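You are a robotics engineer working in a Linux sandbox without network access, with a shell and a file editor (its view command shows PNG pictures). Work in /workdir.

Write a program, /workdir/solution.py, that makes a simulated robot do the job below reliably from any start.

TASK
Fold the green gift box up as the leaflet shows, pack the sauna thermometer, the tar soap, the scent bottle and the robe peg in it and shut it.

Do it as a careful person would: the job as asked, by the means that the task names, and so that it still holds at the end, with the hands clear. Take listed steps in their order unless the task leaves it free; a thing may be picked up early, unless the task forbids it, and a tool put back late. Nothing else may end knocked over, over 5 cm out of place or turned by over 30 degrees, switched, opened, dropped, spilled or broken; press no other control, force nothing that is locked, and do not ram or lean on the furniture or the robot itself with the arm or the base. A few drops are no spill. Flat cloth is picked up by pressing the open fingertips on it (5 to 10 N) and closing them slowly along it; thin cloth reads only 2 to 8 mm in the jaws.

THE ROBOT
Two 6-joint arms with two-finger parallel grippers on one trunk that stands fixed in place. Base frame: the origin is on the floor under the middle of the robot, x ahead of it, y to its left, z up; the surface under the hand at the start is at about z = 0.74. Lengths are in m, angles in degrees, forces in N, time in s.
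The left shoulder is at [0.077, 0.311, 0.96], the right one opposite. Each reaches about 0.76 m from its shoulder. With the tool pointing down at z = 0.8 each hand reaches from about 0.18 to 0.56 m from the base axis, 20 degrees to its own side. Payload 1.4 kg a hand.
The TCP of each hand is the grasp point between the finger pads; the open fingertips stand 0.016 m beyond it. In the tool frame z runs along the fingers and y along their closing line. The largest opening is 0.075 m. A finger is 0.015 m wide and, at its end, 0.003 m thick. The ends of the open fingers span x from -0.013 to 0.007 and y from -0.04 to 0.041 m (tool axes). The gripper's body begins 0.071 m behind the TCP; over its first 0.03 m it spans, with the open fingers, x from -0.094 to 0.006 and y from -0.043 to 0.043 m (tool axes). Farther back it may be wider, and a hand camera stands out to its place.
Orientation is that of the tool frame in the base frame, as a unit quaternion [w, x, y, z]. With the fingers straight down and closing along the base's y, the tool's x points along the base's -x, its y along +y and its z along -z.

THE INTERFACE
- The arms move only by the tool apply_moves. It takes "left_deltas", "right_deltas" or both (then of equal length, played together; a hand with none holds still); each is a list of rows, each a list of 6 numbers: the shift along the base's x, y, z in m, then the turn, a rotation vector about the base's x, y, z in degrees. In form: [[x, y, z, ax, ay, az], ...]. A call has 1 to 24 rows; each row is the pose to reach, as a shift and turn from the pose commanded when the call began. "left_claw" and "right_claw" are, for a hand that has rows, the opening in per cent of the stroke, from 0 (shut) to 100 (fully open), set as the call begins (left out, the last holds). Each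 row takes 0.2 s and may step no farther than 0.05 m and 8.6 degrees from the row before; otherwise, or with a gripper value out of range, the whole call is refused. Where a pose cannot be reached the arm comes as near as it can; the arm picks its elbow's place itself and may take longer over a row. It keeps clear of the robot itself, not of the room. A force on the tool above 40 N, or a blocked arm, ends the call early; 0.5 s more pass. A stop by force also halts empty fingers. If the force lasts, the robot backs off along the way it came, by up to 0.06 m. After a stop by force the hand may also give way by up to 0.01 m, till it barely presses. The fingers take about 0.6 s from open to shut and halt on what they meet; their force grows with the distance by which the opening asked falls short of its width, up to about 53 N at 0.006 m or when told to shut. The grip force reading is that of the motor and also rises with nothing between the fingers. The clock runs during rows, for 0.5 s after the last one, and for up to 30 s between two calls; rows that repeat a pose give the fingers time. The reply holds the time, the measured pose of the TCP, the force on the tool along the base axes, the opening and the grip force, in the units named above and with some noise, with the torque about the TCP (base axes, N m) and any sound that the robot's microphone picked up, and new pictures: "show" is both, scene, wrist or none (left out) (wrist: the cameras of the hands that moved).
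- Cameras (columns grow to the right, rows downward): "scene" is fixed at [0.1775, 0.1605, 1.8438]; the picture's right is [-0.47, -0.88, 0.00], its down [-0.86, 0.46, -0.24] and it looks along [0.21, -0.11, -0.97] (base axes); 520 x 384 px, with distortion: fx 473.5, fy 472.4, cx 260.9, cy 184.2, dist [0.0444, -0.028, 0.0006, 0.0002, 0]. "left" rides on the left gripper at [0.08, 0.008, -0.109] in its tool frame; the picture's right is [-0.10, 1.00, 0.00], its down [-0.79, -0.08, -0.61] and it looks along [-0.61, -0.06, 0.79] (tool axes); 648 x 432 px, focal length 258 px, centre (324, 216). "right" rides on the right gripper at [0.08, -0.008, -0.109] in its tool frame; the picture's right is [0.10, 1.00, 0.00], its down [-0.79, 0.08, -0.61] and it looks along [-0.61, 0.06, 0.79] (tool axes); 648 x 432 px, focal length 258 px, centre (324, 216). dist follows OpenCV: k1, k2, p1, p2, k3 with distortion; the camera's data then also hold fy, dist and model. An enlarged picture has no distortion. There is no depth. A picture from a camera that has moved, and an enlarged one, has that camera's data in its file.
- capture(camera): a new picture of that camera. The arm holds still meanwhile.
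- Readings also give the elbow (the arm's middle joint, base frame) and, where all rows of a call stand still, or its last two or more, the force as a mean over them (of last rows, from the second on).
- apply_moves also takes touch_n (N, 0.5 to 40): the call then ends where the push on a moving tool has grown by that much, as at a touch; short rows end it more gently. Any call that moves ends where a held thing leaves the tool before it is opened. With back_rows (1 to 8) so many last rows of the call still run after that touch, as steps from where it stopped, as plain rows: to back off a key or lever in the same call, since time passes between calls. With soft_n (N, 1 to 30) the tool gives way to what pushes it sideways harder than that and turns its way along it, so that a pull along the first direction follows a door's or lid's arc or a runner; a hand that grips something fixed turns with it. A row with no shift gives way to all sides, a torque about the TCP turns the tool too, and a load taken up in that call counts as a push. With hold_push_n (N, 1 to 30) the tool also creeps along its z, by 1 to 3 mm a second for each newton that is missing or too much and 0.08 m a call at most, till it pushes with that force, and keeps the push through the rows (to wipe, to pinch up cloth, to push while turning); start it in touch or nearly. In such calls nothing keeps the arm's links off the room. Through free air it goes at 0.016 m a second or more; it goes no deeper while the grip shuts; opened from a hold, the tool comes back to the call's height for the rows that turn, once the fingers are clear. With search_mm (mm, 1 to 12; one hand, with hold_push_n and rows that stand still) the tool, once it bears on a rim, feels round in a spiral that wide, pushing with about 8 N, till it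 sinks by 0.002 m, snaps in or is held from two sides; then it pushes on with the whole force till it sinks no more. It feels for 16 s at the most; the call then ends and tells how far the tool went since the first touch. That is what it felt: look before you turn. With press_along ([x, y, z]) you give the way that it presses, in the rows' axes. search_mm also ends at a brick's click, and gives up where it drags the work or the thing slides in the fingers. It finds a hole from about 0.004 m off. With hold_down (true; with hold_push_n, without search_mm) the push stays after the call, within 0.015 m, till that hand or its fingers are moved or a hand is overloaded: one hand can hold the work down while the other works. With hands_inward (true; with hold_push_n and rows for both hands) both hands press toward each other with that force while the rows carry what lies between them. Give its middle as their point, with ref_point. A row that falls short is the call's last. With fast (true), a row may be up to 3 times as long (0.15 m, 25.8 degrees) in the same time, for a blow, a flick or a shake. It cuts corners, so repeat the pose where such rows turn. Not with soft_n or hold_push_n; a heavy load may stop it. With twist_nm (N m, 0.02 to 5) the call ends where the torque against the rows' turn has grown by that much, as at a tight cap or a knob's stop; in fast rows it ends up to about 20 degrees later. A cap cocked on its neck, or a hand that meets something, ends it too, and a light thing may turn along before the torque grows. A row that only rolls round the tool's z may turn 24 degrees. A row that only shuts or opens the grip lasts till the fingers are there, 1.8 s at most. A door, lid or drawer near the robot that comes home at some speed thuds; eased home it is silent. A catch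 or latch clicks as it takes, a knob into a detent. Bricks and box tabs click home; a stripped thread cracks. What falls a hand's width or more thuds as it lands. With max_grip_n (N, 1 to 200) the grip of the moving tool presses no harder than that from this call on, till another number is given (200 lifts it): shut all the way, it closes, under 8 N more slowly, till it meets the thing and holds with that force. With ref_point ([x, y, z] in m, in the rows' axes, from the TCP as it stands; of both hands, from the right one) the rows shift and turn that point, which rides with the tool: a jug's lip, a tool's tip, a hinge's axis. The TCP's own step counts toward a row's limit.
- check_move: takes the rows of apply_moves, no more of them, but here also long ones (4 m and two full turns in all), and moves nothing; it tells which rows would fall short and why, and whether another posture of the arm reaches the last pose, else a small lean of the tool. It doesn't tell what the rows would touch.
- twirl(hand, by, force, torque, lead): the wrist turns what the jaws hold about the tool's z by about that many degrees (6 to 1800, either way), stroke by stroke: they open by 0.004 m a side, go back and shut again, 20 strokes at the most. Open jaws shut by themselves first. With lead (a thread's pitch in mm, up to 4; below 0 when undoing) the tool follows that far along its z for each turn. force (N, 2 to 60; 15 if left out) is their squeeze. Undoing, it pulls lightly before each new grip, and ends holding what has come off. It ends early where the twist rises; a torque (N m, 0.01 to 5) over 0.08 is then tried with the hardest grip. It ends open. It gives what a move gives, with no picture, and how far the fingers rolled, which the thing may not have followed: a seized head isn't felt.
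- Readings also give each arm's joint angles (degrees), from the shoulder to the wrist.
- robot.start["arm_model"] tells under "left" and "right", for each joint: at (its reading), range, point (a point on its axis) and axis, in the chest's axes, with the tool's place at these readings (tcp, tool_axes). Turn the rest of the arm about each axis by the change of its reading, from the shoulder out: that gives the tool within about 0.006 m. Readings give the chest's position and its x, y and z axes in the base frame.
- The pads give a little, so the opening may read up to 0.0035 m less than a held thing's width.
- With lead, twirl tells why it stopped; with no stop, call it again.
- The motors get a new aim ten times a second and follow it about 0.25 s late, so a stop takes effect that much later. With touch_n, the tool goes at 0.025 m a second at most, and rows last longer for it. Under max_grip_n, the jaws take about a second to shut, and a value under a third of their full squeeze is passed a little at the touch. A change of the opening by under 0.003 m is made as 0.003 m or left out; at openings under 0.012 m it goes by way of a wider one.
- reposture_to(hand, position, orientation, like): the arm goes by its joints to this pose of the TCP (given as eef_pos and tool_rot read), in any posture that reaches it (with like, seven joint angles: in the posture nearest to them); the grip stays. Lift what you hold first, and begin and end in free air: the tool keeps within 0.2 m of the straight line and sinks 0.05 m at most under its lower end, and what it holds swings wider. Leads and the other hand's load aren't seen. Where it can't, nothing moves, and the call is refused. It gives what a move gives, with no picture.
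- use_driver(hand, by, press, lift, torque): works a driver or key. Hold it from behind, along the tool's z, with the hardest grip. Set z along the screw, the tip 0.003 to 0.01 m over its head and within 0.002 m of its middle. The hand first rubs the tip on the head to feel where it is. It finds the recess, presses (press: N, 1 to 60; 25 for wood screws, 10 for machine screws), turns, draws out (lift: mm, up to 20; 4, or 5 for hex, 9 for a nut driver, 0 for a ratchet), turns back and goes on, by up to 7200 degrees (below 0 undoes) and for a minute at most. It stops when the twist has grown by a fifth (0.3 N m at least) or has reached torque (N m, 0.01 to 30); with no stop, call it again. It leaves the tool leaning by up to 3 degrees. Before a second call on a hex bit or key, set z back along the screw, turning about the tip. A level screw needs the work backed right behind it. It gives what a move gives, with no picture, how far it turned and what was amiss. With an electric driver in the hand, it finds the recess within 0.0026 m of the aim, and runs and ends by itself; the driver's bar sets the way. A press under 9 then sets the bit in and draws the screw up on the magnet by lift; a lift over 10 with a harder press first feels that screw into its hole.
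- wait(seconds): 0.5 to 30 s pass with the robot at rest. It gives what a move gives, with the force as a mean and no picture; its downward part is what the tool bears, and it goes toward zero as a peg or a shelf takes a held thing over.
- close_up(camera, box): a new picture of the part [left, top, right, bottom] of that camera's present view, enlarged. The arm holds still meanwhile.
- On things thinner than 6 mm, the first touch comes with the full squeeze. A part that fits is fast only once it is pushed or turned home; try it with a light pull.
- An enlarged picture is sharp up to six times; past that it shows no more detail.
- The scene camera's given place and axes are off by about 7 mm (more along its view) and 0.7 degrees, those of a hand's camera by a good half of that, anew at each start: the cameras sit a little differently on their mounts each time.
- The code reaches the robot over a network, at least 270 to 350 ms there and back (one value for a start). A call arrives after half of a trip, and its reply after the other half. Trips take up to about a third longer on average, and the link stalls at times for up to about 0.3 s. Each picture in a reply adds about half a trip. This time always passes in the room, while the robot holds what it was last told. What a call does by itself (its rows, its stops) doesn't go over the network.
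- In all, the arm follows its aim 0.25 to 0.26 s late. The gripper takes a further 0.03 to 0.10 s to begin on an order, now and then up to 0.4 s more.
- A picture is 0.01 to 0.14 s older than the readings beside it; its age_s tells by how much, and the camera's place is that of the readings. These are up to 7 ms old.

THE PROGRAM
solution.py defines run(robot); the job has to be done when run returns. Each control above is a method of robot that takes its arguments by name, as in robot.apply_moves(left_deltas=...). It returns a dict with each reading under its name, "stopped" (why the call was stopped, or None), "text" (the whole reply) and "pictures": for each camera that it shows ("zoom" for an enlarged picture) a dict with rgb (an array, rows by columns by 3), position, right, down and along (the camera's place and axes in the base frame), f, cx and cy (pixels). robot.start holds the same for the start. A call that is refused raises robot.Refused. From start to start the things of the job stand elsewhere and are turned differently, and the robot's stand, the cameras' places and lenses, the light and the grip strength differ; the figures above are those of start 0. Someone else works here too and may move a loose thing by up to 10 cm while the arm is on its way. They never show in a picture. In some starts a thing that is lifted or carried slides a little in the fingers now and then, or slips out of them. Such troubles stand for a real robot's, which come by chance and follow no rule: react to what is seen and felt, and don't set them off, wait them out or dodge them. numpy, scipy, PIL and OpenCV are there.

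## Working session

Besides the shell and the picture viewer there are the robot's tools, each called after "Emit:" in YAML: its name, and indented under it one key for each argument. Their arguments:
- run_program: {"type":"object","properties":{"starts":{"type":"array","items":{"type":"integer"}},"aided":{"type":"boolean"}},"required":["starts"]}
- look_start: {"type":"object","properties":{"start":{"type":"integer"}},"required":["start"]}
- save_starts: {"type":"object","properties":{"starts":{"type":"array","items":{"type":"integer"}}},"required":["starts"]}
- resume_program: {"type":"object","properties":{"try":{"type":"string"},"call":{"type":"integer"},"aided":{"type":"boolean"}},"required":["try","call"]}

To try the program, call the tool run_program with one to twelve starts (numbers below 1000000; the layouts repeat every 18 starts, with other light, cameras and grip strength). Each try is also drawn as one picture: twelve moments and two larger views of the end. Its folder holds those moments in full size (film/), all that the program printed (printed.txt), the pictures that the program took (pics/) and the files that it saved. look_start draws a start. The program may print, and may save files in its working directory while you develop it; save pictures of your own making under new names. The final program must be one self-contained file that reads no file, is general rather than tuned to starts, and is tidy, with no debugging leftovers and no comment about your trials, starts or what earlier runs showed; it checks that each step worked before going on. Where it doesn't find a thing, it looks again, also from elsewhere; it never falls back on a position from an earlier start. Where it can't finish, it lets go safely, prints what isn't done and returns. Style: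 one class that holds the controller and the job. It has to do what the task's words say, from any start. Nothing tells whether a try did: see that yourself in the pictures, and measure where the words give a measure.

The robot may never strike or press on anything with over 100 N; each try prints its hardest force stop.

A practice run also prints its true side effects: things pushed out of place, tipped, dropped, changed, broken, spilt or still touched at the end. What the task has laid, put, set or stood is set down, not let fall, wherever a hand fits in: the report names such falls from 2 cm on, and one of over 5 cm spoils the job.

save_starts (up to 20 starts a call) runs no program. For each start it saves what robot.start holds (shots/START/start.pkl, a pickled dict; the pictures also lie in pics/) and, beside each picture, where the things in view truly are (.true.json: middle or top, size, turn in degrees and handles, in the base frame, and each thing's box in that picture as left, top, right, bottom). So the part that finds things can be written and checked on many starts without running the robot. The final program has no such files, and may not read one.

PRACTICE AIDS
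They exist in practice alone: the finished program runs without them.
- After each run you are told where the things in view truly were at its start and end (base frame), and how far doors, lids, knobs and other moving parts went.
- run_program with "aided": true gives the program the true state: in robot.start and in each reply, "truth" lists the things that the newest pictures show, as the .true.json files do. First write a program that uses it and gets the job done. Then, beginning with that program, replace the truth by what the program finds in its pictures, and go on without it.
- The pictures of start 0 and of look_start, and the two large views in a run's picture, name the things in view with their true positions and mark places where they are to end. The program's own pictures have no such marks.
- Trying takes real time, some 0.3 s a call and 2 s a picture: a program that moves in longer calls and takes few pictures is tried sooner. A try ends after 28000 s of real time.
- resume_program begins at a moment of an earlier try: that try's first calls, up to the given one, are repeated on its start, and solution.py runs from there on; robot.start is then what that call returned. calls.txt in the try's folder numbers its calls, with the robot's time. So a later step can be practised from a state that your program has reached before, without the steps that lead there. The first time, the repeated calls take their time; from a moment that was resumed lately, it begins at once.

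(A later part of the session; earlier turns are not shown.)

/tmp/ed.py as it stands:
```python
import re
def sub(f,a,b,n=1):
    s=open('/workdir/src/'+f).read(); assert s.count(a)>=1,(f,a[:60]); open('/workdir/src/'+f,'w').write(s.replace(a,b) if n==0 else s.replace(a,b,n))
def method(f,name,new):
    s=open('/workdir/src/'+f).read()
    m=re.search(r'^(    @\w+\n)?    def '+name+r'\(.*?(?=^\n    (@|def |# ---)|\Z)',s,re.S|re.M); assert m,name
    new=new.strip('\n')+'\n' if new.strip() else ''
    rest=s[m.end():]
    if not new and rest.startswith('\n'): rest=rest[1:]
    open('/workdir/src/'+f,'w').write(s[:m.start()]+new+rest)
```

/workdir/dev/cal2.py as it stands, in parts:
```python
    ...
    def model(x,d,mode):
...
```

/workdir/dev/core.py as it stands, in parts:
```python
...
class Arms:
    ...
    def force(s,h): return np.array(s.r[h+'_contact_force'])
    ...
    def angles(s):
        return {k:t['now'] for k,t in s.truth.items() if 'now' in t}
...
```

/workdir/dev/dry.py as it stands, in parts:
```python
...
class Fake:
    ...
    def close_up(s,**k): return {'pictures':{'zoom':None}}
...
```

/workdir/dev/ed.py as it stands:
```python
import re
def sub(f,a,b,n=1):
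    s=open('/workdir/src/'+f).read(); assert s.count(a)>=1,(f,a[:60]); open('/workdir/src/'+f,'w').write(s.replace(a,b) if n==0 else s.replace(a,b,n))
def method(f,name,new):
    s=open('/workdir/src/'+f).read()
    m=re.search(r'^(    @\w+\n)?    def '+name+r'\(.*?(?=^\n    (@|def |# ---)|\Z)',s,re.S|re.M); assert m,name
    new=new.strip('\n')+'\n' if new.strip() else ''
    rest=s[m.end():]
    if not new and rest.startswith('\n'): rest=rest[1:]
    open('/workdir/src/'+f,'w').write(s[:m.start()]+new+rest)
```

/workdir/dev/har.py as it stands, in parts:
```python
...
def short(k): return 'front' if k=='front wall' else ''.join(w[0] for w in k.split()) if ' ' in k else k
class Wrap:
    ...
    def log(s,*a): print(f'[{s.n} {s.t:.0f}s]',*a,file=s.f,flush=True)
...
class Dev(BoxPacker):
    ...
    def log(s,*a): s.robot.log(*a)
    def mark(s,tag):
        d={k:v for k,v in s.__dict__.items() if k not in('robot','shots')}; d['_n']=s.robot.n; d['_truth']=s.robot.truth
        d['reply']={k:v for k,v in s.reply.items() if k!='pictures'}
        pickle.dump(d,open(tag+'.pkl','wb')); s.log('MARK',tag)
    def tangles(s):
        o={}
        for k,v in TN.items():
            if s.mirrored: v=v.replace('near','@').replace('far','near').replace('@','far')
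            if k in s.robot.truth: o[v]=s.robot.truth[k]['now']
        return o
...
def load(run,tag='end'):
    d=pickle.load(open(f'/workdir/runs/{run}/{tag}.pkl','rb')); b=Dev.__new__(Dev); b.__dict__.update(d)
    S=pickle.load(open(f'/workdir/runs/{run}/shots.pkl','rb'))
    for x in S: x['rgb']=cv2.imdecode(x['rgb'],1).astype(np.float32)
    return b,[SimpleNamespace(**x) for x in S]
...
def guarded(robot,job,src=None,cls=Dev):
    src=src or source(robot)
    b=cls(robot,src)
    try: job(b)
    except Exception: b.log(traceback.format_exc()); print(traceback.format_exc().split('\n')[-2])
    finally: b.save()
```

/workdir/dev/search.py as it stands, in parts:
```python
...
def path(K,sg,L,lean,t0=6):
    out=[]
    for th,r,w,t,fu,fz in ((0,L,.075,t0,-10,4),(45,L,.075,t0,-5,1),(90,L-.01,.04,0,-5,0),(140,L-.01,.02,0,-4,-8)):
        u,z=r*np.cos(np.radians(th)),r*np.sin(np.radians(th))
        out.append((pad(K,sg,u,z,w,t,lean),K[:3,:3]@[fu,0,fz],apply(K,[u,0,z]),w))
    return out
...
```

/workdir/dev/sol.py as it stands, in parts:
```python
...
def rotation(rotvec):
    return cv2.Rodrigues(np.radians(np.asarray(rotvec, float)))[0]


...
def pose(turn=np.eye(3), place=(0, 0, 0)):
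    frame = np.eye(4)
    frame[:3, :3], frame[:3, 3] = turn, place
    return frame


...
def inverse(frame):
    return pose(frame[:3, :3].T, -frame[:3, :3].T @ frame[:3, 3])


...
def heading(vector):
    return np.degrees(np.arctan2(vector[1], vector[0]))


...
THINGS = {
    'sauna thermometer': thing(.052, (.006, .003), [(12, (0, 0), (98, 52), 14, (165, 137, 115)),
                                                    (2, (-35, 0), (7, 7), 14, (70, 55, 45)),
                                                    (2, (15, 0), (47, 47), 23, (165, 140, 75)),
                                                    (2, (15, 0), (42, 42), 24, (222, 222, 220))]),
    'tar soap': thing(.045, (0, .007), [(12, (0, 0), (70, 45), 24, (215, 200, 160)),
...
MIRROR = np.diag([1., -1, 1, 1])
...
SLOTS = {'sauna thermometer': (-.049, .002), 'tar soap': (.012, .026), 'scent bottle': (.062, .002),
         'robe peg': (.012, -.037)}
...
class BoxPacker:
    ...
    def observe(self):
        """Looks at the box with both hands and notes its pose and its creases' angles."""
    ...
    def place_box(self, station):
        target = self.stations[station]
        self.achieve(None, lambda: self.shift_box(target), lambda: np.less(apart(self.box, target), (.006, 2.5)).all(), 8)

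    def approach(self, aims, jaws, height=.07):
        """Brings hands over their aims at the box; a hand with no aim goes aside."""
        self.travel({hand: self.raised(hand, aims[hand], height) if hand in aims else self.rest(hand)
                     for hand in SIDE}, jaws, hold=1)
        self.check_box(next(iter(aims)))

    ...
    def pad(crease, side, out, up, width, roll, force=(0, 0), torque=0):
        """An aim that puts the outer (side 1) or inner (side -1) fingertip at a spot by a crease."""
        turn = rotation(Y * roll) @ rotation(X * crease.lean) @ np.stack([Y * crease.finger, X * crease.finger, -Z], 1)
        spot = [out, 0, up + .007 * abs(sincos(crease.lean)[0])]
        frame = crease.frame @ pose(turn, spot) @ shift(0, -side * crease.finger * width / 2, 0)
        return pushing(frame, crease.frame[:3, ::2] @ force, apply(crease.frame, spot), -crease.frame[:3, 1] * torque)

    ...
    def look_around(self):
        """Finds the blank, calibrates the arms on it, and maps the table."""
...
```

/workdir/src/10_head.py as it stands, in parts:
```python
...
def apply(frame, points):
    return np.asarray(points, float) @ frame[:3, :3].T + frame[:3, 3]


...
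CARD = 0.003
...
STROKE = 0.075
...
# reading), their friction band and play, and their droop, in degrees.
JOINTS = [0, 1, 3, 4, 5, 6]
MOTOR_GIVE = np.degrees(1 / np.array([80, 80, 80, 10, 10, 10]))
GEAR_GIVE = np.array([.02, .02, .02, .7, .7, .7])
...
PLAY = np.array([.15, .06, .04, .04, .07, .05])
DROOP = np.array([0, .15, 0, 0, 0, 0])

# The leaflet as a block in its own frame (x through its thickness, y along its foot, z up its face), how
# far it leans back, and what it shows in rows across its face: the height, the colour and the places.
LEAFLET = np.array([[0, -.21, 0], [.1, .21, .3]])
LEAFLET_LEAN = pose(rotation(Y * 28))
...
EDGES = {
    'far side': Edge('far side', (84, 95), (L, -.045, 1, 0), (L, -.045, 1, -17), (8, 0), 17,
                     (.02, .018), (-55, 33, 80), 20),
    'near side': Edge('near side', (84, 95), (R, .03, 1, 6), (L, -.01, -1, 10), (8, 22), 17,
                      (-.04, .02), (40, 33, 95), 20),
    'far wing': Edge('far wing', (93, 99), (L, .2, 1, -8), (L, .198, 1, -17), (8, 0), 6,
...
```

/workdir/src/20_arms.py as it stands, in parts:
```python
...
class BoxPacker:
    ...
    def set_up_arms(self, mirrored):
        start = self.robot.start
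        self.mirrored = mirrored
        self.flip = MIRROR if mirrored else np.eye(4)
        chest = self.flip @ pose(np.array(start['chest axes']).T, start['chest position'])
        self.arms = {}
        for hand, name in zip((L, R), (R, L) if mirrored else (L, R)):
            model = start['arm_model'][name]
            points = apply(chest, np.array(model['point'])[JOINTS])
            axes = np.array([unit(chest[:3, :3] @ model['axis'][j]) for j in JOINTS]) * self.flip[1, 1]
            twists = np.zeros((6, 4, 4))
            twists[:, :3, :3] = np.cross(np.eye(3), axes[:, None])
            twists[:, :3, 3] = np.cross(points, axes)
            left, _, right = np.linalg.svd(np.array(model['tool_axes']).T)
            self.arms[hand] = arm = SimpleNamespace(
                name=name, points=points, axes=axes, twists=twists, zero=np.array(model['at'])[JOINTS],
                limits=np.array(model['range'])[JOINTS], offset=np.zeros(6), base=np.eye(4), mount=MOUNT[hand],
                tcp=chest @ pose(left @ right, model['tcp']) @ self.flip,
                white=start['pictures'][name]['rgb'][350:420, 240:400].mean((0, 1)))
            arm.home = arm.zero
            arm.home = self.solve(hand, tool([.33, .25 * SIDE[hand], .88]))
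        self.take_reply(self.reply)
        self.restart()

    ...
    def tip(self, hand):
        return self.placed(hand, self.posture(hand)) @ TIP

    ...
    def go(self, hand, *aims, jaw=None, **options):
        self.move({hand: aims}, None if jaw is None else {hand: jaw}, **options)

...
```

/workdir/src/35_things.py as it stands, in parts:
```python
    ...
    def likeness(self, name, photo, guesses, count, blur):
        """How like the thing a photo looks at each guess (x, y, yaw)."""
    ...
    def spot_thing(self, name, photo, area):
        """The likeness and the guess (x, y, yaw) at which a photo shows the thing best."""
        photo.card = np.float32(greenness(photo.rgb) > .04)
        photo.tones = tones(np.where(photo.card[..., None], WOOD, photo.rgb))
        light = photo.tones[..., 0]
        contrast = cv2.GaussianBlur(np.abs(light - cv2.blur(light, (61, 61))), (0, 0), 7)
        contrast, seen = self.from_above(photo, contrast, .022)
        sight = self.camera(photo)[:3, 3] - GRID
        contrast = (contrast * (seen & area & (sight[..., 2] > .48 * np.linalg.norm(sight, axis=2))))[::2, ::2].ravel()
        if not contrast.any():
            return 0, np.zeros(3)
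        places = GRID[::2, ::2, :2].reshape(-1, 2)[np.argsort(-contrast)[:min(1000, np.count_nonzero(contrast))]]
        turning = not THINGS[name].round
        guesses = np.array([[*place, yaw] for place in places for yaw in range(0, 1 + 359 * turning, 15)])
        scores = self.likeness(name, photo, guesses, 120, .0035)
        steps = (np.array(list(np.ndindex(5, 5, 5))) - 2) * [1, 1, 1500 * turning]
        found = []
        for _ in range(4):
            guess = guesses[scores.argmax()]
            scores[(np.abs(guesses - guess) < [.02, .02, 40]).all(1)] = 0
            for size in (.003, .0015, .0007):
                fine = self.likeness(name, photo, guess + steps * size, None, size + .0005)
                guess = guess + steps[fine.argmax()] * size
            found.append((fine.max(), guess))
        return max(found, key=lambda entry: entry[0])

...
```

View /tmp/m.png

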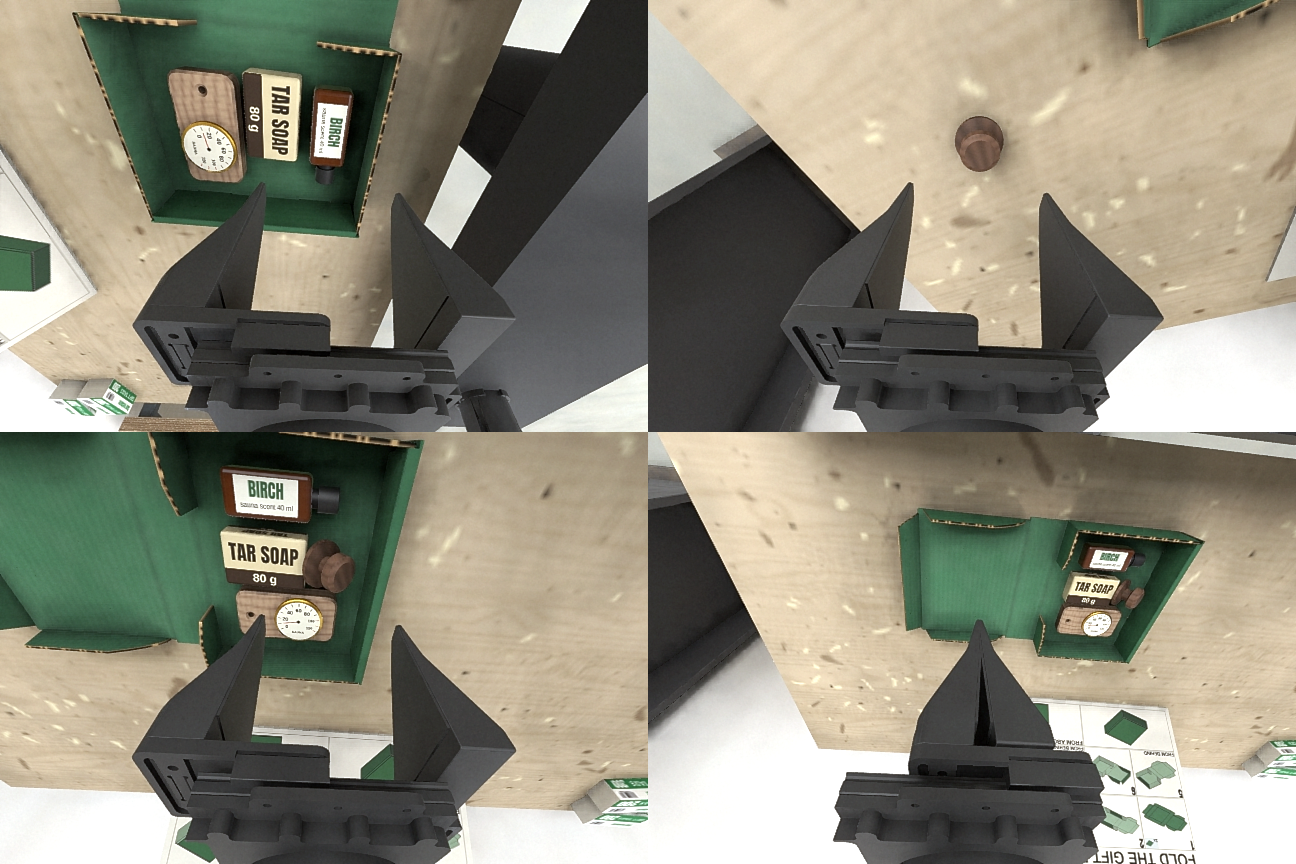

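```bash
cd /workdir; grep -l "left the tool" runs/09[5-9]*/log.txt runs/10*/log.txt; grep -h "left the tool" runs/09[5-9]*/log.txt runs/10*/log.txt | grep TROUBLE | cut -c1-160; cat > /tmp/t.py <<'E'
from har import *
import glob
for f in sorted(glob.glob('runs/10[14]_*/shots.pkl')):
    S=pickle.load(open(f,'rb')); mir=pickle.load(open(f[:-9]+'end.pkl','rb'))['mirrored']
    s=[x for x in S if 'pack' in x['where']]
    if not s: continue
    s=s[-1]; F=MIRROR if mir else np.eye(4); o=[]
    for k in THINGS:
        t=s['truth'][k]; T=inverse(s['tbox'])@F@pose(rotation(Z*t['yaw']),t['centre'])@F
        o.append(f"{k[-4:]} {(T[0,3]-SLOTS[k][0])*1000:3.0f},{(T[1,3]-SLOTS[k][1])*1000:3.0f},{heading(T[:,0]):4.0f}")
    print(f[5:-10].ljust(12),' | '.join(o))
E
tools/py /tmp/t.py; N=200 tools/lg 104_start12 | grep -v thing | tail -42 | cut -c1-100
```

```text
runs/096_start1/log.txt
runs/097_start1/log.txt
runs/104_start7/log.txt
[112 269s] TROUBLE stopped in row 11 (left hand): the held thing left the tool; the commanded pose is now the measured one | achieve:1651><lambda>:1244>bring:12
[138 323s] TROUBLE stopped in row 3 (left hand): the held thing left the tool; the commanded pose is now the measured one | achieve:1651><lambda>:1244>bring:122
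[447 1010s] TROUBLE stopped in row 1 (right hand): the held thing left the tool; the commanded pose is now the measured one | achieve:1657>act:1550>roll_front:1
[176 413s] TROUBLE stopped in row 10 (left hand): the held thing left the tool; the commanded pose is now the measured one | attempt:1704>observe:973>travel:596
101_start0   eter   2, -5, -91 | soap   0,  1,  89 | ttle  -1,  1,  91 |  peg   2,  3, -38
101_start1   eter   2,  6,  91 | soap   1,  2, -91 | ttle   1, -3,  90 |  peg   2, -1,-100
101_start10  eter   1,  0, -91 | soap  -1,  3, -90 | ttle   0, -4,  90 |  peg   6,  1,  95
101_start15  eter   0, -5, -91 | soap  -1,  5, -93 | ttle  -2,  3,  90 |  peg   1,  5, -22
101_start3   eter   3, -4, -91 | soap  -1,  1, -92 | ttle   1,  6, -89 |  peg   4,  2,  58
104_start11  eter  -1,  4,  91 | soap  -1,  3,  90 | ttle   1, -2,  90 |  peg   4,  3,   1
104_start16  eter   1,  0,  90 | soap  -0, -0,  91 | ttle   1,  5, -89 |  peg   3,  3, 124
104_start5   eter   4, -2, -90 | soap   0, -7, -91 | ttle   0,  2, -90 |  peg   0, -2, 164
104_start8   eter   3,  0, -92 | soap   2,  6, -92 | ttle   3, -1,  91 |  peg   2,  3, 102
[173 424s] seen 0.374,0.049,172 e-2,1,-0.1 
[183 447s] seen 0.372,0.049,172 e-0,1,0.1 
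[198 481s] seen 0.372,0.049,172 e0,0,0.1 ns=92 nfe=-40 nbe=-40
[200 487s] check err -4,2,-0.3
[208 502s] seen 0.370,0.021,176 e0,1,0.0 
[210 510s] check err -6,2,-0.0
[220 534s] seen 0.370,0.021,176 e0,0,0.0 fs=81 ffe=91(-4)
[232 566s] seen 0.370,0.021,176 e-0,1,-0.1 fs=78 ffe=91(-4) fbe=87(+5)
[234 572s] check err 1,5,-0.3
[241 586s] seen 0.369,0.021,176 e-0,1,0.1 fs=91 ffe=91(-5) fbe=87(+5)
[251 608s] seen 0.382,0.004,180 e0,0,0.1 fbe=87(+4)
[262 639s] seen 0.382,0.004,180 e0,1,0.0 ns=82 nfe=94(-3) fbe=87(+4)
[273 670s] seen 0.382,0.004,180 e-0,1,0.0 ns=76 nfe=94(-4) nbe=92(-4) ffe=91(-4) fbe=87(+4)
[282 690s] seen 0.382,0.004,180 e-0,1,-0.1 ns=92 nfe=94(-6) nbe=92(-7) ffe=91(-6) fbe=87(+4)
[292 713s] seen 0.382,0.004,180 e-0,0,-0.0 wt=7 iw=-1(+7)
[302 739s] seen 0.382,0.004,180 e0,1,0.0 front=26 wt=10 iw=1(+4)
[320 777s] TEXT ['heard: click, click'] rows 7 <genexpr>:1712>fold_front:1603>act:1600>roll_front:15
[326 787s] seen 0.382,0.005,180 e0,2,0.1 front=90 wt=81(+3) iw=98(+7)
[333 804s] seen 0.382,0.005,180 e0,1,0.1 front=90(-10)
[335 811s] check err 1,7,-0.1
[343 828s] seen 0.349,0.206,179 e1,1,0.1 
[353 850s] seen 0.349,0.206,179 e0,0,0.2 fw=12
[355 858s] check err -3,3,-0.1
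[369 888s] seen 0.349,0.206,180 e1,0,0.2 fw=99
[371 894s] check err 2,6,-0.2
[379 910s] seen 0.383,0.235,175 e1,1,0.0 
[389 932s] seen 0.382,0.235,175 e1,1,0.2 
[403 964s] seen 0.386,0.234,174 e1,0,0.1 
[405 971s] check err 1,6,-0.2
[413 986s] seen 0.381,0.236,175 e1,2,0.1 
[423 1008s] seen 0.379,0.237,175 e1,1,0.2 
[437 1040s] seen 0.385,0.235,174 e1,1,0.2 
[447 1062s] seen 0.383,0.235,174 e1,1,0.2 
[461 1094s] seen 0.386,0.235,173 e1,0,0.2 
[463 1101s] check err 2,6,-0.2
[471 1116s] seen 0.382,0.236,175 e1,1,0.2 
[481 1138s] seen 0.380,0.236,175 e1,1,0.1 
[495 1170s] seen 0.384,0.235,174 e1,1,0.2 
[505 1192s] seen 0.382,0.235,174 e1,1,0.1 
[519 1225s] seen 0.388,0.234,173 e1,0,0.3 
sol.Unfinished: the near wing is not folded up
s0@64 s1@76 s2@79 s3@119 s4@198 s5@241 s6@282 s7@333 s8@369 end@519 
```

```bash
cd /workdir; tools/wl 104_start12 344 353 | grep nip; echo; tools/wl 104_start12 380 389 | grep nip;  tools/wl 104_start12 414 423 | grep nip; echo; tools/wl 104_start12 163 173 | grep nip; tools/wl 104_start12 130 141| grep nip; echo 16; tools/wl 104_start16 376 412 | grep "nip\|seen"; echo 8;  tools/wl 104_start8 404 440 | grep "nip\|seen"; echo 11;  tools/wl 104_start11 356 368 | grep "nip\|seen"
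```

```text
346 nip:40 b[-1 -1] l[3 0 -2]w66
347 nip:41 b[-2 -1] l[0 0 -2]w61
348 nip:42 b[-2 -1] l[-1 0 -2]w60
349 nip:44 fw=12 b[-2 -1] l[2 1 -2]w50
350 nip:46 b[-1 -1] l[0 -1 0]w75

382 nip:40 b[-1 -1] r[0 -1 -2]w66
383 nip:41 b[0 -1] r[2 0 -2]w60
384 nip:42 b[1 -1] r[3 0 -2]w59
385 nip:44 b[1 -1] r[-1 -1 -5]w42
386 nip:46 b[1 -1] r[0 0 0]w75
416 nip:40 b[-1 -1] r[1 0 -2]w66
417 nip:41 b[0 -2] r[2 1 -2]w61
418 nip:42 b[0 -2] r[2 1 -2]w59
419 nip:44 b[1 -2] r[-1 1 -5]w42
420 nip:46 b[1 -2] r[0 1 0]w75

132 nip:40 b[2 -1] r[1 0 -2]w75
133 nip:41 b[3 -1] r[3 1 -2]w70
134 nip:42 b[3 -1] r[3 1 -2]w69
135 nip:44 b[3 -1] r[-2 1 -5]w51
136 nip:46 b[3 -1] r[1 0 0]w75
16
376 896s] seen 0.383,0.228,175 e2,-0,-0.1 
379 nip:40 b[-2 0] r[1 -1 -2]w66
380 nip:41 b[-1 0] r[4 0 -2]w63
381 nip:42 b[0 0] r[3 0 -2]w57
382 nip:44 nw=8 b[0 0] r[3 0 -3]w44
383 nip:46 b[0 0] r[0 -1 0]w75
386 918s] seen 0.381,0.228,174 e2,-0,-0.0 nw=8
401 953s] seen 0.390,0.227,173 e2,-1,0.0 nw=59
411 974s] seen 0.384,0.229,175 e2,-0,-0.0 
8
404 939s] seen 0.385,0.230,178 e1,0,0.2 
407 nip:40 b[-1 0] r[2 2 2]w66
408 nip:41 b[0 0] r[4 2 2]w61
409 nip:42 b[1 0] r[5 2 2]w57
410 nip:44 nw=5 b[1 0] r[4 1 0]w42
411 nip:46 b[1 0] r[1 0 0]w74
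414 960s] seen 0.383,0.230,178 e1,-0,0.1 nw=5
429 995s] seen 0.396,0.230,176 e1,-0,0.2 nw=55
439 1015s] seen 0.388,0.230,179 e1,0,0.1 
11
356 836s] seen 0.384,0.228,179 e-0,-0,0.0 
359 nip:40 b[0 0] r[2 2 5]w65
360 nip:41 b[1 0] r[6 1 5]w63
361 nip:42 b[2 0] r[6 2 5]w60
362 nip:44 nw=16 b[2 0] r[6 1 4]w47
363 nip:46 b[2 0] r[2 0 0]w75
366 858s] seen 0.382,0.228,179 e-0,-1,0.0 nw=16
```

```bash
cd /workdir; cat > /tmp/e.py <<'E'
from ed import *
sub('20_arms.py',"""            arm.home = arm.zero
""","""            arm.limits[2, 0] = LEAST_ELBOW
            arm.home = arm.zero
""")
sub('20_arms.py',"limits=np.array(model['range'])[JOINTS], offset","limits=np.array(model['range'], float)[JOINTS], offset")
sub('10_head.py',"JOINTS = [0, 1, 3, 4, 5, 6]\n","JOINTS = [0, 1, 3, 4, 5, 6]\n")
sub('10_head.py',"DROOP = np.array([0, .15, 0, 0, 0, 0])\n","DROOP = np.array([0, .15, 0, 0, 0, 0])\n\n# An arm that is stretched farther than this follows badly and misreads its force.\nLEAST_ELBOW = 30\n")
sub('35_things.py',"scores = self.likeness(name, photo, guesses, 120, .0035)","scores = np.concatenate([self.likeness(name, photo, part, 120, .0035)\n                                 for part in np.array_split(guesses, 1 + len(guesses) // 3000)])")
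E
tools/py /tmp/e.py; python3 dev/mk.py
cat > dev/nipx.py <<'E'
from har import *
class N(Dev):
    P=dict(feel=6,r0=.6,g1=7,g2=10.5,g3=16,inset=.018,press=22,close=.016)
    def nip(self, name, hand, *where, inset=None, press=None, roll=-26):
        P=SimpleNamespace(**self.P); inset=inset or P.inset; press=press or P.press
        crease = self.crease(name, *where); span = inset + crease.length; opening = min(STROKE, span + .008); arm=self.arms[hand]; o=[]
        def aim(width, roll, force=0, torque=0, up=CARD):
            return self.pad(crease, -1, -inset, up, width, roll, (0, -force), torque)
        def rolled():
            y=(inverse(crease.frame)@self.tip(hand))[:3,1]*crease.finger; return heading([y[0],-y[2]])
        def rec():
            T=inverse(crease.frame)@self.tip(hand); a,b=(apply(T,Y*s*crease.finger*arm.width/2)*1000 for s in (-1,1))
            o.append(f"r{rolled():.1f} i{a[0]:.0f} o{b[0]-crease.length*1000:.0f} w{arm.width*1000:.1f} f{self.reply[arm.name+'_finger_force']:.0f}")
        self.approach({hand: aim(opening, -5)[0]}, {hand: opening})
        self.go(hand, aim(opening, 2.5, up=.008), aim(opening, 2.5), aim(opening, 2.5, press), aim(opening,P.feel,press),hold=1); rec()
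        r0=rolled(); r0=r0-.12*(P.feel-r0)+P.r0
        self.go(hand, aim(span + .001, r0+.3, press), jaw=span - P.close, grip=P.g1, hold=1); rec()
        self.go(hand, aim(span, r0+.3, press), grip=P.g2); rec()
        width = self.arms[hand].width
        self.go(hand, aim(width, r0+.3, press), aim(width, r0-5, press, .2), aim(width - .001, roll / 2, press - 1, .3),
                aim(width - .003, roll, press - 5, .3), grip=P.g3, step=.03, turn=7, ramp=9); rec()
        self.go(hand, aim(STROKE, -8, 8), aim(STROKE, -5, up=.008), aim(STROKE, -5, up=.07), jaw=STROKE, grip=200, step=.02, turn=8)
        self.angles[name] = 12; self.loose=[name]; self.observe()
        self.log('NIP',short(name),round(self.tangles()[name],1),' | '.join(o))
    def search(s,*a): pass
    def series(s,names=('far side','near side','far wing','near wing','flap')):
        if s.box is None: s.look_around(); s.observe(); s.mark('go')
        for name in names:
            s.place_box(EDGES[name].station); s.nip(name,*EDGES[name].nip)
E
cat > solution.py <<'E'
import sys; sys.path.insert(0,'/workdir/dev')
from nipx import *
def run(robot): guarded(robot, N.series, cls=N)
E
```

```text
(no output)
```

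Emit:
run_program:
  starts: [8,12,15,16]
  aided: true

```text
start 8: the program ran to its end; ended at 376 s after 162 calls; force stops 0; side effects: none; picture: runs/106_start8/film.png
truly, at the start (base frame, m): green gift box middle [0.41, 0.033, 0.741], turned -175.0 degrees; sauna thermometer middle [0.527, 0.305, 0.752], turned -162.0 degrees; green gift box inside top [0.41, 0.031, 0.743], turned -175.0 degrees; tar soap middle [0.351, 0.326, 0.752], turned 142.0 degrees; scent bottle middle [0.442, -0.377, 0.752], turned 161.0 degrees; robe peg middle [0.246, -0.259, 0.755], turned -102.0 degrees; green gift box wall top middle [0.398, 0.166, 0.741], turned to -0.0 degrees (shut 90.0, open 0.0); green gift box inner wall middle [0.395, 0.193, 0.741], turned to -0.0 degrees (shut 90.0, open 0.0); green gift box front wall middle [0.4, 0.139, 0.741], turned to -0.0 degrees (shut 90.0, open 0.0); green gift box right front ear middle [0.275, 0.129, 0.741], turned to -0.0 degrees (shut 90.0, open 0.0); green gift box right side middle [0.285, 0.022, 0.741], turned to 0.0 degrees (shut 90.0, open 0.0); green gift box right back ear middle [0.294, -0.083, 0.741], turned to 0.0 degrees (shut 90.0, open 0.0); green gift box left front ear middle [0.525, 0.151, 0.741], turned to -0.0 degrees (shut 90.0, open 0.0); green gift box right lid wing middle [0.314, -0.186, 0.741], turned to 0.0 degrees (shut 90.0, open 0.0); green gift box left side middle [0.535, 0.044, 0.741], turned to 0.0 degrees (shut 90.0, open 0.0); green gift box back wall middle [0.419, -0.072, 0.741], turned to -0.0 degrees (shut 90.0, open 0.0)
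truly, at the end (base frame, m): green gift box middle [0.365, 0.229, 0.742], turned 180.0 degrees; sauna thermometer middle [0.566, 0.337, 0.752], turned 165.0 degrees; green gift box inside top [0.365, 0.228, 0.743], turned 180.0 degrees; tar soap middle [0.363, 0.437, 0.752], turned -180.0 degrees; scent bottle middle [0.442, -0.377, 0.752], turned 161.0 degrees; robe peg middle [0.238, -0.263, 0.755], turned -94.0 degrees; green gift box lid flap middle [0.363, -0.073, 0.746], turned to 12.1 degrees (shut 90.0, open 0.0); green gift box wall top middle [0.366, 0.362, 0.742], turned to -0.1 degrees (shut 90.0, open 0.0); green gift box front wall middle [0.366, 0.335, 0.742], turned to 0.0 degrees (shut 90.0, open 0.0); green gift box inner wall middle [0.366, 0.389, 0.742], turned to 0.1 degrees (shut 90.0, open 0.0); green gift box lid middle [0.364, 0.023, 0.741], turned to 0.0 degrees (shut 90.0, open 0.0); green gift box right lid wing middle [0.248, 0.021, 0.744], turned to 9.2 degrees (shut 90.0, open 0.0); green gift box left lid wing middle [0.479, 0.019, 0.745], turned to 10.4 degrees (shut 90.0, open 0.0); green gift box right front ear middle [0.241, 0.338, 0.746], turned to 0.2 degrees (shut 90.0, open 0.0); green gift box left front ear middle [0.491, 0.336, 0.742], turned to 0.5 degrees (shut 90.0, open 0.0); green gift box back wall middle [0.364, 0.124, 0.742], turned to -0.0 degrees (shut 90.0, open 0.0)
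truly, parts that move: green gift box wall top turns from 90 (shut) to 0 (open) degrees: -0 at the start, -0.1 to -0 on the way, -0.1 at the end; green gift box inner wall turns from 90 (shut) to 0 (open) degrees: -0 at the start, -0 to 0.2 on the way, 0.1 at the end; green gift box front wall turns from 90 (shut) to 0 (open) degrees: -0 at the start, -0.1 to 0.2 on the way, 0 at the end; green gift box right front ear turns from 90 (shut) to 0 (open) degrees: -0 at the start, -0 to 0.2 on the way, 0.2 at the end; green gift box right side turns from 90 (shut) to 0 (open) degrees: 0 at the start, 0 to 10.6 on the way, 10.6 at the end; green gift box right back ear turns from 90 (shut) to 0 (open) degrees: 0 at the start, 0 to 0.3 on the way, 0.3 at the end; green gift box left front ear turns from 90 (shut) to 0 (open) degrees: -0 at the start, -0 to 0.7 on the way, 0.5 at the end; green gift box right lid wing turns from 90 (shut) to 0 (open) degrees: 0 at the start, 0 to 9.2 on the way, 9.2 at the end

start 12: the program ran to its end; ended at 412 s after 173 calls; force stops 0; side effects: none; picture: runs/106_start12/film.png
truly, at the start (base frame, m): green gift box middle [0.404, 0.191, 0.741], turned -172.0 degrees; sauna thermometer middle [0.599, 0.398, 0.752], turned 109.0 degrees; green gift box inside top [0.404, 0.189, 0.743], turned -172.0 degrees; tar soap middle [0.409, 0.433, 0.752], turned -102.0 degrees; scent bottle middle [0.44, -0.223, 0.752], turned 104.0 degrees; robe peg middle [0.558, -0.327, 0.755], turned 171.0 degrees; green gift box right front ear middle [0.265, 0.28, 0.741], turned to -0.0 degrees (shut 90.0, open 0.0); green gift box right side middle [0.28, 0.174, 0.741], turned to 0.0 degrees (shut 90.0, open 0.0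); green gift box front wall middle [0.39, 0.295, 0.741], turned to -0.0 degrees (shut 90.0, open 0.0); green gift box wall top middle [0.386, 0.323, 0.741], turned to -0.0 degrees (shut 90.0, open 0.0); green gift box inner wall middle [0.383, 0.349, 0.741], turned to -0.0 degrees (shut 90.0, open 0.0); green gift box right back ear middle [0.294, 0.069, 0.741], turned to 0.0 degrees (shut 90.0, open 0.0); green gift box back wall middle [0.419, 0.086, 0.741], turned to -0.0 degrees (shut 90.0, open 0.0); green gift box left front ear middle [0.514, 0.314, 0.741], turned to -0.0 degrees (shut 90.0, open 0.0); green gift box left side middle [0.529, 0.208, 0.741], turned to 0.0 degrees (shut 90.0, open 0.0); green gift box left back ear middle [0.543, 0.103, 0.741], turned to 0.0 degrees (shut 90.0, open 0.0)
truly, at the end (base frame, m): green gift box middle [0.396, 0.224, 0.742], turned 174.0 degrees; sauna thermometer middle [0.599, 0.398, 0.752], turned 109.0 degrees; green gift box inside top [0.396, 0.223, 0.743], turned 174.0 degrees; tar soap middle [0.411, 0.443, 0.752], turned -96.0 degrees; scent bottle middle [0.437, -0.32, 0.752], turned 172.0 degrees; robe peg middle [0.558, -0.327, 0.755], turned 171.0 degrees; green gift box wall top middle [0.41, 0.357, 0.742], turned to -0.1 degrees (shut 90.0, open 0.0); green gift box lid flap middle [0.364, -0.076, 0.746], turned to 13.4 degrees (shut 90.0, open 0.0); green gift box front wall middle [0.407, 0.33, 0.742], turned to 0.0 degrees (shut 90.0, open 0.0); green gift box inner wall middle [0.413, 0.384, 0.742], turned to 0.1 degrees (shut 90.0, open 0.0); green gift box lid middle [0.374, 0.019, 0.741], turned to 0.0 degrees (shut 90.0, open 0.0); green gift box left front ear middle [0.532, 0.318, 0.744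], turned to 0.1 degrees (shut 90.0, open 0.0); green gift box left lid wing middle [0.488, 0.004, 0.743], turned to 5.8 degrees (shut 90.0, open 0.0); green gift box right lid wing middle [0.259, 0.029, 0.742], turned to 0.6 degrees (shut 90.0, open 0.0); green gift box right front ear middle [0.283, 0.345, 0.742], turned to 0.1 degrees (shut 90.0, open 0.0); green gift box back wall middle [0.385, 0.119, 0.742], turned to -0.0 degrees (shut 90.0, open 0.0)
truly, parts that move: green gift box right front ear turns from 90 (shut) to 0 (open) degrees: -0 at the start, -0 to 0.1 on the way, 0.1 at the end; green gift box right side turns from 90 (shut) to 0 (open) degrees: 0 at the start, 0 to 0.4 on the way, 0.2 at the end; green gift box front wall turns from 90 (shut) to 0 (open) degrees: -0 at the start, -0.1 to 0.2 on the way, 0 at the end; green gift box wall top turns from 90 (shut) to 0 (open) degrees: -0 at the start, -0.1 to 0.2 on the way, -0.1 at the end; green gift box inner wall turns from 90 (shut) to 0 (open) degrees: -0 at the start, -0 to 0.2 on the way, 0.1 at the end; green gift box right back ear turns from 90 (shut) to 0 (open) degrees: 0 at the start, 0 to 0.3 on the way, 0.3 at the end; green gift box back wall turns from 90 (shut) to 0 (open) degrees: -0 at the start, -0.1 to 0.1 on the way, -0 at the end; green gift box left front ear turns from 90 (shut) to 0 (open) degrees: -0 at the start, -0 to 0.1 on the way, 0.1 at the end

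start 15: the program ran to its end; ended at 413 s after 170 calls; force stops 0; side effects: none; picture: runs/106_start15/film.png
truly, at the start (base frame, m): green gift box middle [0.414, 0.114, 0.741], turned 165.0 degrees; sauna thermometer middle [0.652, 0.414, 0.752], turned 158.0 degrees; green gift box inside top [0.413, 0.112, 0.743], turned 165.0 degrees; tar soap middle [0.616, 0.229, 0.752], turned 102.0 degrees; scent bottle middle [0.525, -0.254, 0.752], turned 172.0 degrees; robe peg middle [0.484, -0.328, 0.755], turned 115.0 degrees; green gift box right front ear middle [0.321, 0.25, 0.741], turned to -0.0 degrees (shut 90.0, open 0.0); green gift box right side middle [0.293, 0.146, 0.741], turned to 0.0 degrees (shut 90.0, open 0.0); green gift box front wall middle [0.441, 0.216, 0.741], turned to -0.0 degrees (shut 90.0, open 0.0); green gift box wall top middle [0.449, 0.242, 0.741], turned to -0.0 degrees (shut 90.0, open 0.0); green gift box inner wall middle [0.455, 0.268, 0.741], turned to -0.0 degrees (shut 90.0, open 0.0); green gift box right back ear middle [0.265, 0.045, 0.741], turned to 0.0 degrees (shut 90.0, open 0.0); green gift box back wall middle [0.386, 0.012, 0.741], turned to -0.0 degrees (shut 90.0, open 0.0); green gift box left front ear middle [0.563, 0.185, 0.741], turned to -0.0 degrees (shut 90.0, open 0.0); green gift box left side middle [0.535, 0.081, 0.741], turned to 0.0 degrees (shut 90.0, open 0.0); green gift box lid flap middle [0.335, -0.178, 0.741], turned to 0.0 degrees (shut 90.0, open 0.0)
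truly, at the end (base frame, m): green gift box middle [0.393, 0.234, 0.741], turned 175.0 degrees; sauna thermometer middle [0.652, 0.414, 0.752], turned 158.0 degrees; green gift box inside top [0.393, 0.232, 0.743], turned 175.0 degrees; tar soap middle [0.616, 0.229, 0.752], turned 102.0 degrees; scent bottle middle [0.533, -0.256, 0.752], turned 174.0 degrees; robe peg middle [0.484, -0.328, 0.755], turned 115.0 degrees; green gift box wall top middle [0.405, 0.367, 0.742], turned to -0.1 degrees (shut 90.0, open 0.0); green gift box front wall middle [0.402, 0.339, 0.742], turned to 0.0 degrees (shut 90.0, open 0.0); green gift box lid flap middle [0.366, -0.067, 0.745], turned to 11.3 degrees (shut 90.0, open 0.0); green gift box inner wall middle [0.407, 0.393, 0.742], turned to 0.1 degrees (shut 90.0, open 0.0); green gift box lid middle [0.375, 0.028, 0.741], turned to -0.0 degrees (shut 90.0, open 0.0); green gift box right front ear middle [0.278, 0.352, 0.745], turned to 0.0 degrees (shut 90.0, open 0.0); green gift box right lid wing middle [0.259, 0.036, 0.743], turned to 3.7 degrees (shut 90.0, open 0.0); green gift box left lid wing middle [0.489, 0.015, 0.743], turned to 5.0 degrees (shut 90.0, open 0.0); green gift box left front ear middle [0.528, 0.33, 0.742], turned to 0.0 degrees (shut 90.0, open 0.0); green gift box back wall middle [0.384, 0.129, 0.741], turned to 0.0 degrees (shut 90.0, open 0.0)
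truly, parts that move: green gift box right front ear turns from 90 (shut) to 0 (open) degrees: -0 at the start, -0 to -0 on the way, 0 at the end; green gift box right side turns from 90 (shut) to 0 (open) degrees: 0 at the start, 0 to 9.3 on the way, 9.3 at the end; green gift box front wall turns from 90 (shut) to 0 (open) degrees: -0 at the start, -0.1 to 0.2 on the way, 0 at the end; green gift box wall top turns from 90 (shut) to 0 (open) degrees: -0 at the start, -0.2 to -0 on the way, -0.1 at the end; green gift box inner wall turns from 90 (shut) to 0 (open) degrees: -0 at the start, -0 to 0.3 on the way, 0.1 at the end; green gift box right back ear turns from 90 (shut) to 0 (open) degrees: 0 at the start, 0 to 0.3 on the way, 0.3 at the end; green gift box back wall turns from 90 (shut) to 0 (open) degrees: -0 at the start, -0.1 to 0.1 on the way, 0 at the end; green gift box left front ear turns from 90 (shut) to 0 (open) degrees: -0 at the start, -0 to -0 on the way, 0 at the end

start 16: the program ran to its end; ended at 396 s after 168 calls; force stops 0; side effects: none; picture: runs/106_start16/film.png
truly, at the start (base frame, m): green gift box middle [0.424, -0.039, 0.741], turned 161.0 degrees; sauna thermometer middle [0.564, 0.272, 0.752], turned 8.0 degrees; green gift box inside top [0.424, -0.041, 0.743], turned 161.0 degrees; tar soap middle [0.442, 0.314, 0.752], turned -45.0 degrees; scent bottle middle [0.527, -0.314, 0.752], turned -89.0 degrees; robe peg middle [0.3, -0.457, 0.755], turned -117.0 degrees; green gift box lid middle [0.359, -0.234, 0.741], turned to 0.0 degrees (shut 90.0, open 0.0); green gift box back wall middle [0.39, -0.139, 0.741], turned to -0.0 degrees (shut 90.0, open 0.0); green gift box right lid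 wing middle [0.248, -0.201, 0.741], turned to 0.0 degrees (shut 90.0, open 0.0); green gift box right back ear middle [0.272, -0.099, 0.741], turned to 0.0 degrees (shut 90.0, open 0.0); green gift box lid flap middle [0.328, -0.326, 0.741], turned to 0.0 degrees (shut 90.0, open 0.0); green gift box left lid wing middle [0.467, -0.274, 0.741], turned to 0.0 degrees (shut 90.0, open 0.0); green gift box left back ear middle [0.51, -0.178, 0.741], turned to 0.0 degrees (shut 90.0, open 0.0); green gift box right front ear middle [0.339, 0.103, 0.741], turned to -0.0 degrees (shut 90.0, open 0.0); green gift box right side middle [0.305, 0.001, 0.741], turned to 0.0 degrees (shut 90.0, open 0.0); green gift box left side middle [0.543, -0.079, 0.741], turned to 0.0 degrees (shut 90.0, open 0.0)
truly, at the end (base frame, m): green gift box middle [0.393, 0.227, 0.742], turned 175.0 degrees; sauna thermometer middle [0.601, 0.301, 0.752], turned -21.0 degrees; green gift box inside top [0.393, 0.225, 0.743], turned 175.0 degrees; tar soap middle [0.435, 0.433, 0.752], turned -1.0 degrees; scent bottle middle [0.529, -0.314, 0.752], turned -92.0 degrees; robe peg middle [0.3, -0.457, 0.755], turned -117.0 degrees; green gift box lid flap middle [0.365, -0.074, 0.746], turned to 13.0 degrees (shut 90.0, open 0.0); green gift box wall top middle [0.405, 0.36, 0.742], turned to -0.0 degrees (shut 90.0, open 0.0); green gift box front wall middle [0.402, 0.332, 0.742], turned to 0.0 degrees (shut 90.0, open 0.0); green gift box inner wall middle [0.407, 0.386, 0.742], turned to 0.0 degrees (shut 90.0, open 0.0); green gift box lid middle [0.374, 0.022, 0.741], turned to 0.0 degrees (shut 90.0, open 0.0); green gift box right lid wing middle [0.259, 0.029, 0.745], turned to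 11.8 degrees (shut 90.0, open 0.0); green gift box right front ear middle [0.278, 0.345, 0.746], turned to 0.0 degrees (shut 90.0, open 0.0); green gift box left front ear middle [0.527, 0.323, 0.746], turned to 0.8 degrees (shut 90.0, open 0.0); green gift box left lid wing middle [0.489, 0.008, 0.742], turned to 1.1 degrees (shut 90.0, open 0.0); green gift box back wall middle [0.383, 0.122, 0.742], turned to -0.0 degrees (shut 90.0, open 0.0)
truly, parts that move: green gift box lid turns from 90 (shut) to 0 (open) degrees: 0 at the start, -0.1 to 0.1 on the way, 0 at the end; green gift box back wall turns from 90 (shut) to 0 (open) degrees: -0 at the start, -0.1 to 0.1 on the way, -0 at the end; green gift box right lid wing turns from 90 (shut) to 0 (open) degrees: 0 at the start, 0 to 11.8 on the way, 11.8 at the end; green gift box right back ear turns from 90 (shut) to 0 (open) degrees: 0 at the start, 0 to 0.2 on the way, 0.2 at the end; green gift box lid flap turns from 90 (shut) to 0 (open) degrees: 0 at the start, 0 to 13 on the way, 13 at the end; green gift box left lid wing turns from 90 (shut) to 0 (open) degrees: 0 at the start, 0 to 1.3 on the way, 1.1 at the end; green gift box left back ear turns from 90 (shut) to 0 (open) degrees: 0 at the start, 0 to 0 on the way, 0 at the end; green gift box right front ear turns from 90 (shut) to 0 (open) degrees: -0 at the start, -0 to -0 on the way, 0 at the end
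```

```bash
cd /workdir; for d in runs/106*; do echo $d; grep -h "NIP\|TROUBLE\|Error\|MARK go" $d/log.txt | cut -c1-200; done
```

```text
runs/106_start12
[67 170s] MARK go
[101 245s] NIP fs 6.7 r2.6 i-9 o16 w74.4 f0 | r3.1 i-17 o-3 w62.2 f14 | r1.9 i-11 o0 w59.6 f7 | r-27.2 i-10 o-14 w50.0 f0
[119 284s] NIP ns 0.2 r2.9 i-17 o9 w74.4 f0 | r2.1 i-14 o5 w67.3 f8 | r2.0 i-14 o5 w67.3 f7 | r-26.9 i-11 o-15 w49.6 f0
[145 346s] NIP fw 5.8 r0.6 i-1 o24 w65.5 f0 | r4.0 i-31 o-13 w57.7 f9 | r0.2 i-15 o2 w57.7 f10 | r-25.6 i-16 o-18 w42.5 f0
[163 387s] NIP nw 0.6 r3.0 i-17 o9 w65.5 f0 | r2.3 i-14 o5 w58.8 f11 | r2.3 i-14 o5 w58.8 f10 | r-26.9 i-11 o-14 w41.1 f0
[173 410s] NIP flap 13.4 r3.5 i-15 o10 w65.1 f0 | r2.9 i-10 o-2 w48.1 f4 | r2.8 i-10 o-2 w47.4 f11 | r-28.2 i-6 o-8 w42.9 f5
runs/106_start15
[64 167s] MARK go
[90 227s] NIP fs 0.1 r5.3 i-22 o4 w74.2 f0 | r3.3 i-2 o1 w51.6 f2 | r3.3 i-1 o2 w51.3 f2 | r-29.8 i-1 o-6 w50.2 f0
[108 266s] NIP ns 9.3 r2.8 i-18 o8 w74.2 f0 | r1.9 i-15 o4 w67.3 f4 | r1.9 i-13 o4 w65.5 f13 | r-27.2 i-10 o-10 w54.2 f0
[142 347s] NIP fw 5.0 r5.1 i-22 o3 w65.3 f0 | r3.2 i-10 o1 w50.8 f5 | r3.2 i-8 o1 w48.4 f9 | r-28.4 i-6 o-9 w41.8 f0
[160 390s] NIP nw 3.7 r2.8 i-18 o8 w65.5 f0 | r2.2 i-14 o5 w58.3 f6 | r1.8 i-12 o4 w56.5 f13 | r-27.8 i-10 o-12 w42.3 f0
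[170 412s] NIP flap 11.3 r3.4 i-16 o9 w65.5 f0 | r2.6 i-14 o-0 w53.1 f15 | r2.2 i-12 o-0 w51.3 f13 | r-27.4 i-8 o-10 w41.8 f0
runs/106_start16
[62 152s] MARK go
[88 211s] NIP fs 9.8 r3.8 i-14 o11 w74.3 f0 | r2.6 i-10 o2 w59.9 f6 | r2.5 i-8 o0 w57.1 f7 | r-27.6 i-9 o-14 w49.5 f0
[106 250s] NIP ns 11.5 r2.4 i-17 o9 w74.3 f0 | r1.7 i-14 o4 w66.8 f8 | r1.7 i-14 o4 w66.8 f8 | r-27.3 i-10 o-13 w50.8 f0
[140 332s] NIP fw 1.0 r3.8 i-14 o11 w65.3 f0 | r2.3 i-9 o4 w53.8 f5 | r2.0 i-7 o4 w51.3 f10 | r-27.1 i-10 o-13 w40.9 f0
[158 373s] NIP nw 11.8 r2.6 i-16 o9 w65.0 f0 | r1.8 i-13 o3 w55.6 f13 | r1.5 i-11 o3 w53.8 f13 | r-27.8 i-7 o-10 w42.5 f0
[168 395s] NIP flap 13.0 r3.6 i-16 o10 w65.3 f0 | r2.8 i-12 o1 w52.4 f11 | r2.7 i-12 o1 w52.4 f10 | r-28.2 i-6 o-10 w41.2 f0
runs/106_start8
[64 155s] MARK go
[82 195s] NIP fs 0.2 r5.8 i-23 o2 w74.1 f0 | r3.8 i-1 o1 w50.2 f0 | r3.9 i-1 o1 w50.2 f0 | r-30.0 i1 o-5 w49.3 f0
[100 234s] NIP ns 10.6 r2.2 i-15 o10 w73.9 f0 | r1.6 i-12 o4 w64.5 f13 | r1.1 i-10 o4 w62.4 f12 | r-28.8 i-5 o-9 w50.8 f0
[134 313s] NIP fw 10.4 r5.5 i-22 o3 w65.3 f0 | r4.0 i-5 o1 w46.6 f3 | r3.6 i-3 o1 w44.7 f7 | r-29.2 i-1 o-6 w40.9 f0
[152 353s] NIP nw 9.2 r2.8 i-16 o9 w65.5 f0 | r1.6 i-12 o4 w56.1 f13 | r1.5 i-10 o4 w54.2 f13 | r-28.1 i-6 o-9 w42.6 f0
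[162 375s] NIP flap 12.1 r3.5 i-15 o11 w65.3 f0 | r2.6 i-11 o2 w53.1 f17 | r2.3 i-10 o2 w51.4 f13 | r-28.1 i-6 o-7 w43.9 f0
```

```bash
cd /workdir; cat > dev/nipx.py <<'E'
from har import *
class N(Dev):
    P=dict(r0=3,g1=7,g2=10.5,g3=16,inset=.018,press=22,close=.016); zoom=False
    def rec(self,crease,hand,o):
        arm=self.arms[hand]; T=inverse(crease.frame)@self.tip(hand); a,b=(apply(T,Y*s*crease.finger*arm.width/2)*1000 for s in (-1,1)); y=T[:3,1]*crease.finger
        o.append(f"r{heading([y[0],-y[2]]):.1f} i{a[0]:.0f} o{b[0]-crease.length*1000:.0f} w{arm.width*1000:.1f} f{self.reply[arm.name+'_finger_force']:.0f}")
        if self.zoom: self.robot.close_up(camera=arm.name,box=[234,150,414,230])
    def nip(self, name, hand, *where, inset=None, press=None, roll=-26):
        P=SimpleNamespace(**self.P); inset=inset or P.inset; press=press or P.press; r0=P.r0
        crease = self.crease(name, *where); span = inset + crease.length; opening = min(STROKE, span + .008); arm=self.arms[hand]; o=[]; rec=partial(self.rec,crease,hand,o)
        def aim(width, roll, force=0, torque=0, up=CARD):
            return self.pad(crease, -1, -inset, up, width, roll, (0, -force), torque)
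        self.approach({hand: aim(opening, -5)[0]}, {hand: opening})
        self.go(hand, aim(opening, r0-.5, up=.008), aim(opening, r0-.5), aim(opening, r0-.5, press)); rec()
        self.go(hand, aim(span + .001, r0, press), jaw=span - P.close, grip=P.g1, hold=1); rec()
        self.go(hand, aim(span, r0, press), grip=P.g2); rec()
        width = self.arms[hand].width
        self.go(hand, aim(width, r0, press), aim(width, -2, press, .2), aim(width - .001, roll / 2, press - 1, .3),
                aim(width - .003, roll, press - 5, .3), grip=P.g3, step=.03, turn=7, ramp=9); rec()
        self.go(hand, aim(STROKE, -8, 8), aim(STROKE, -5, up=.008), aim(STROKE, -5, up=.07), jaw=STROKE, grip=200, step=.02, turn=8)
        self.angles[name] = 12; self.loose=[name]; self.observe()
        self.log('NIP',short(name),round(self.tangles()[name],1),' | '.join(o))
    def search(s,*a): pass
    def series(s,names=('far side','near side','far wing','near wing','flap')):
        if s.box is None: s.look_around(); s.observe(); s.mark('go')
        for name in names:
            s.place_box(EDGES[name].station); s.nip(name,*EDGES[name].nip)
E
cat > solution.py <<'E'
import sys; sys.path.insert(0,'/workdir/dev')
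from nipx import *
N.zoom=True
def run(robot): guarded(robot, lambda b:b.series(('near side','far side')), cls=N)
E
```

```text
(no output)
```

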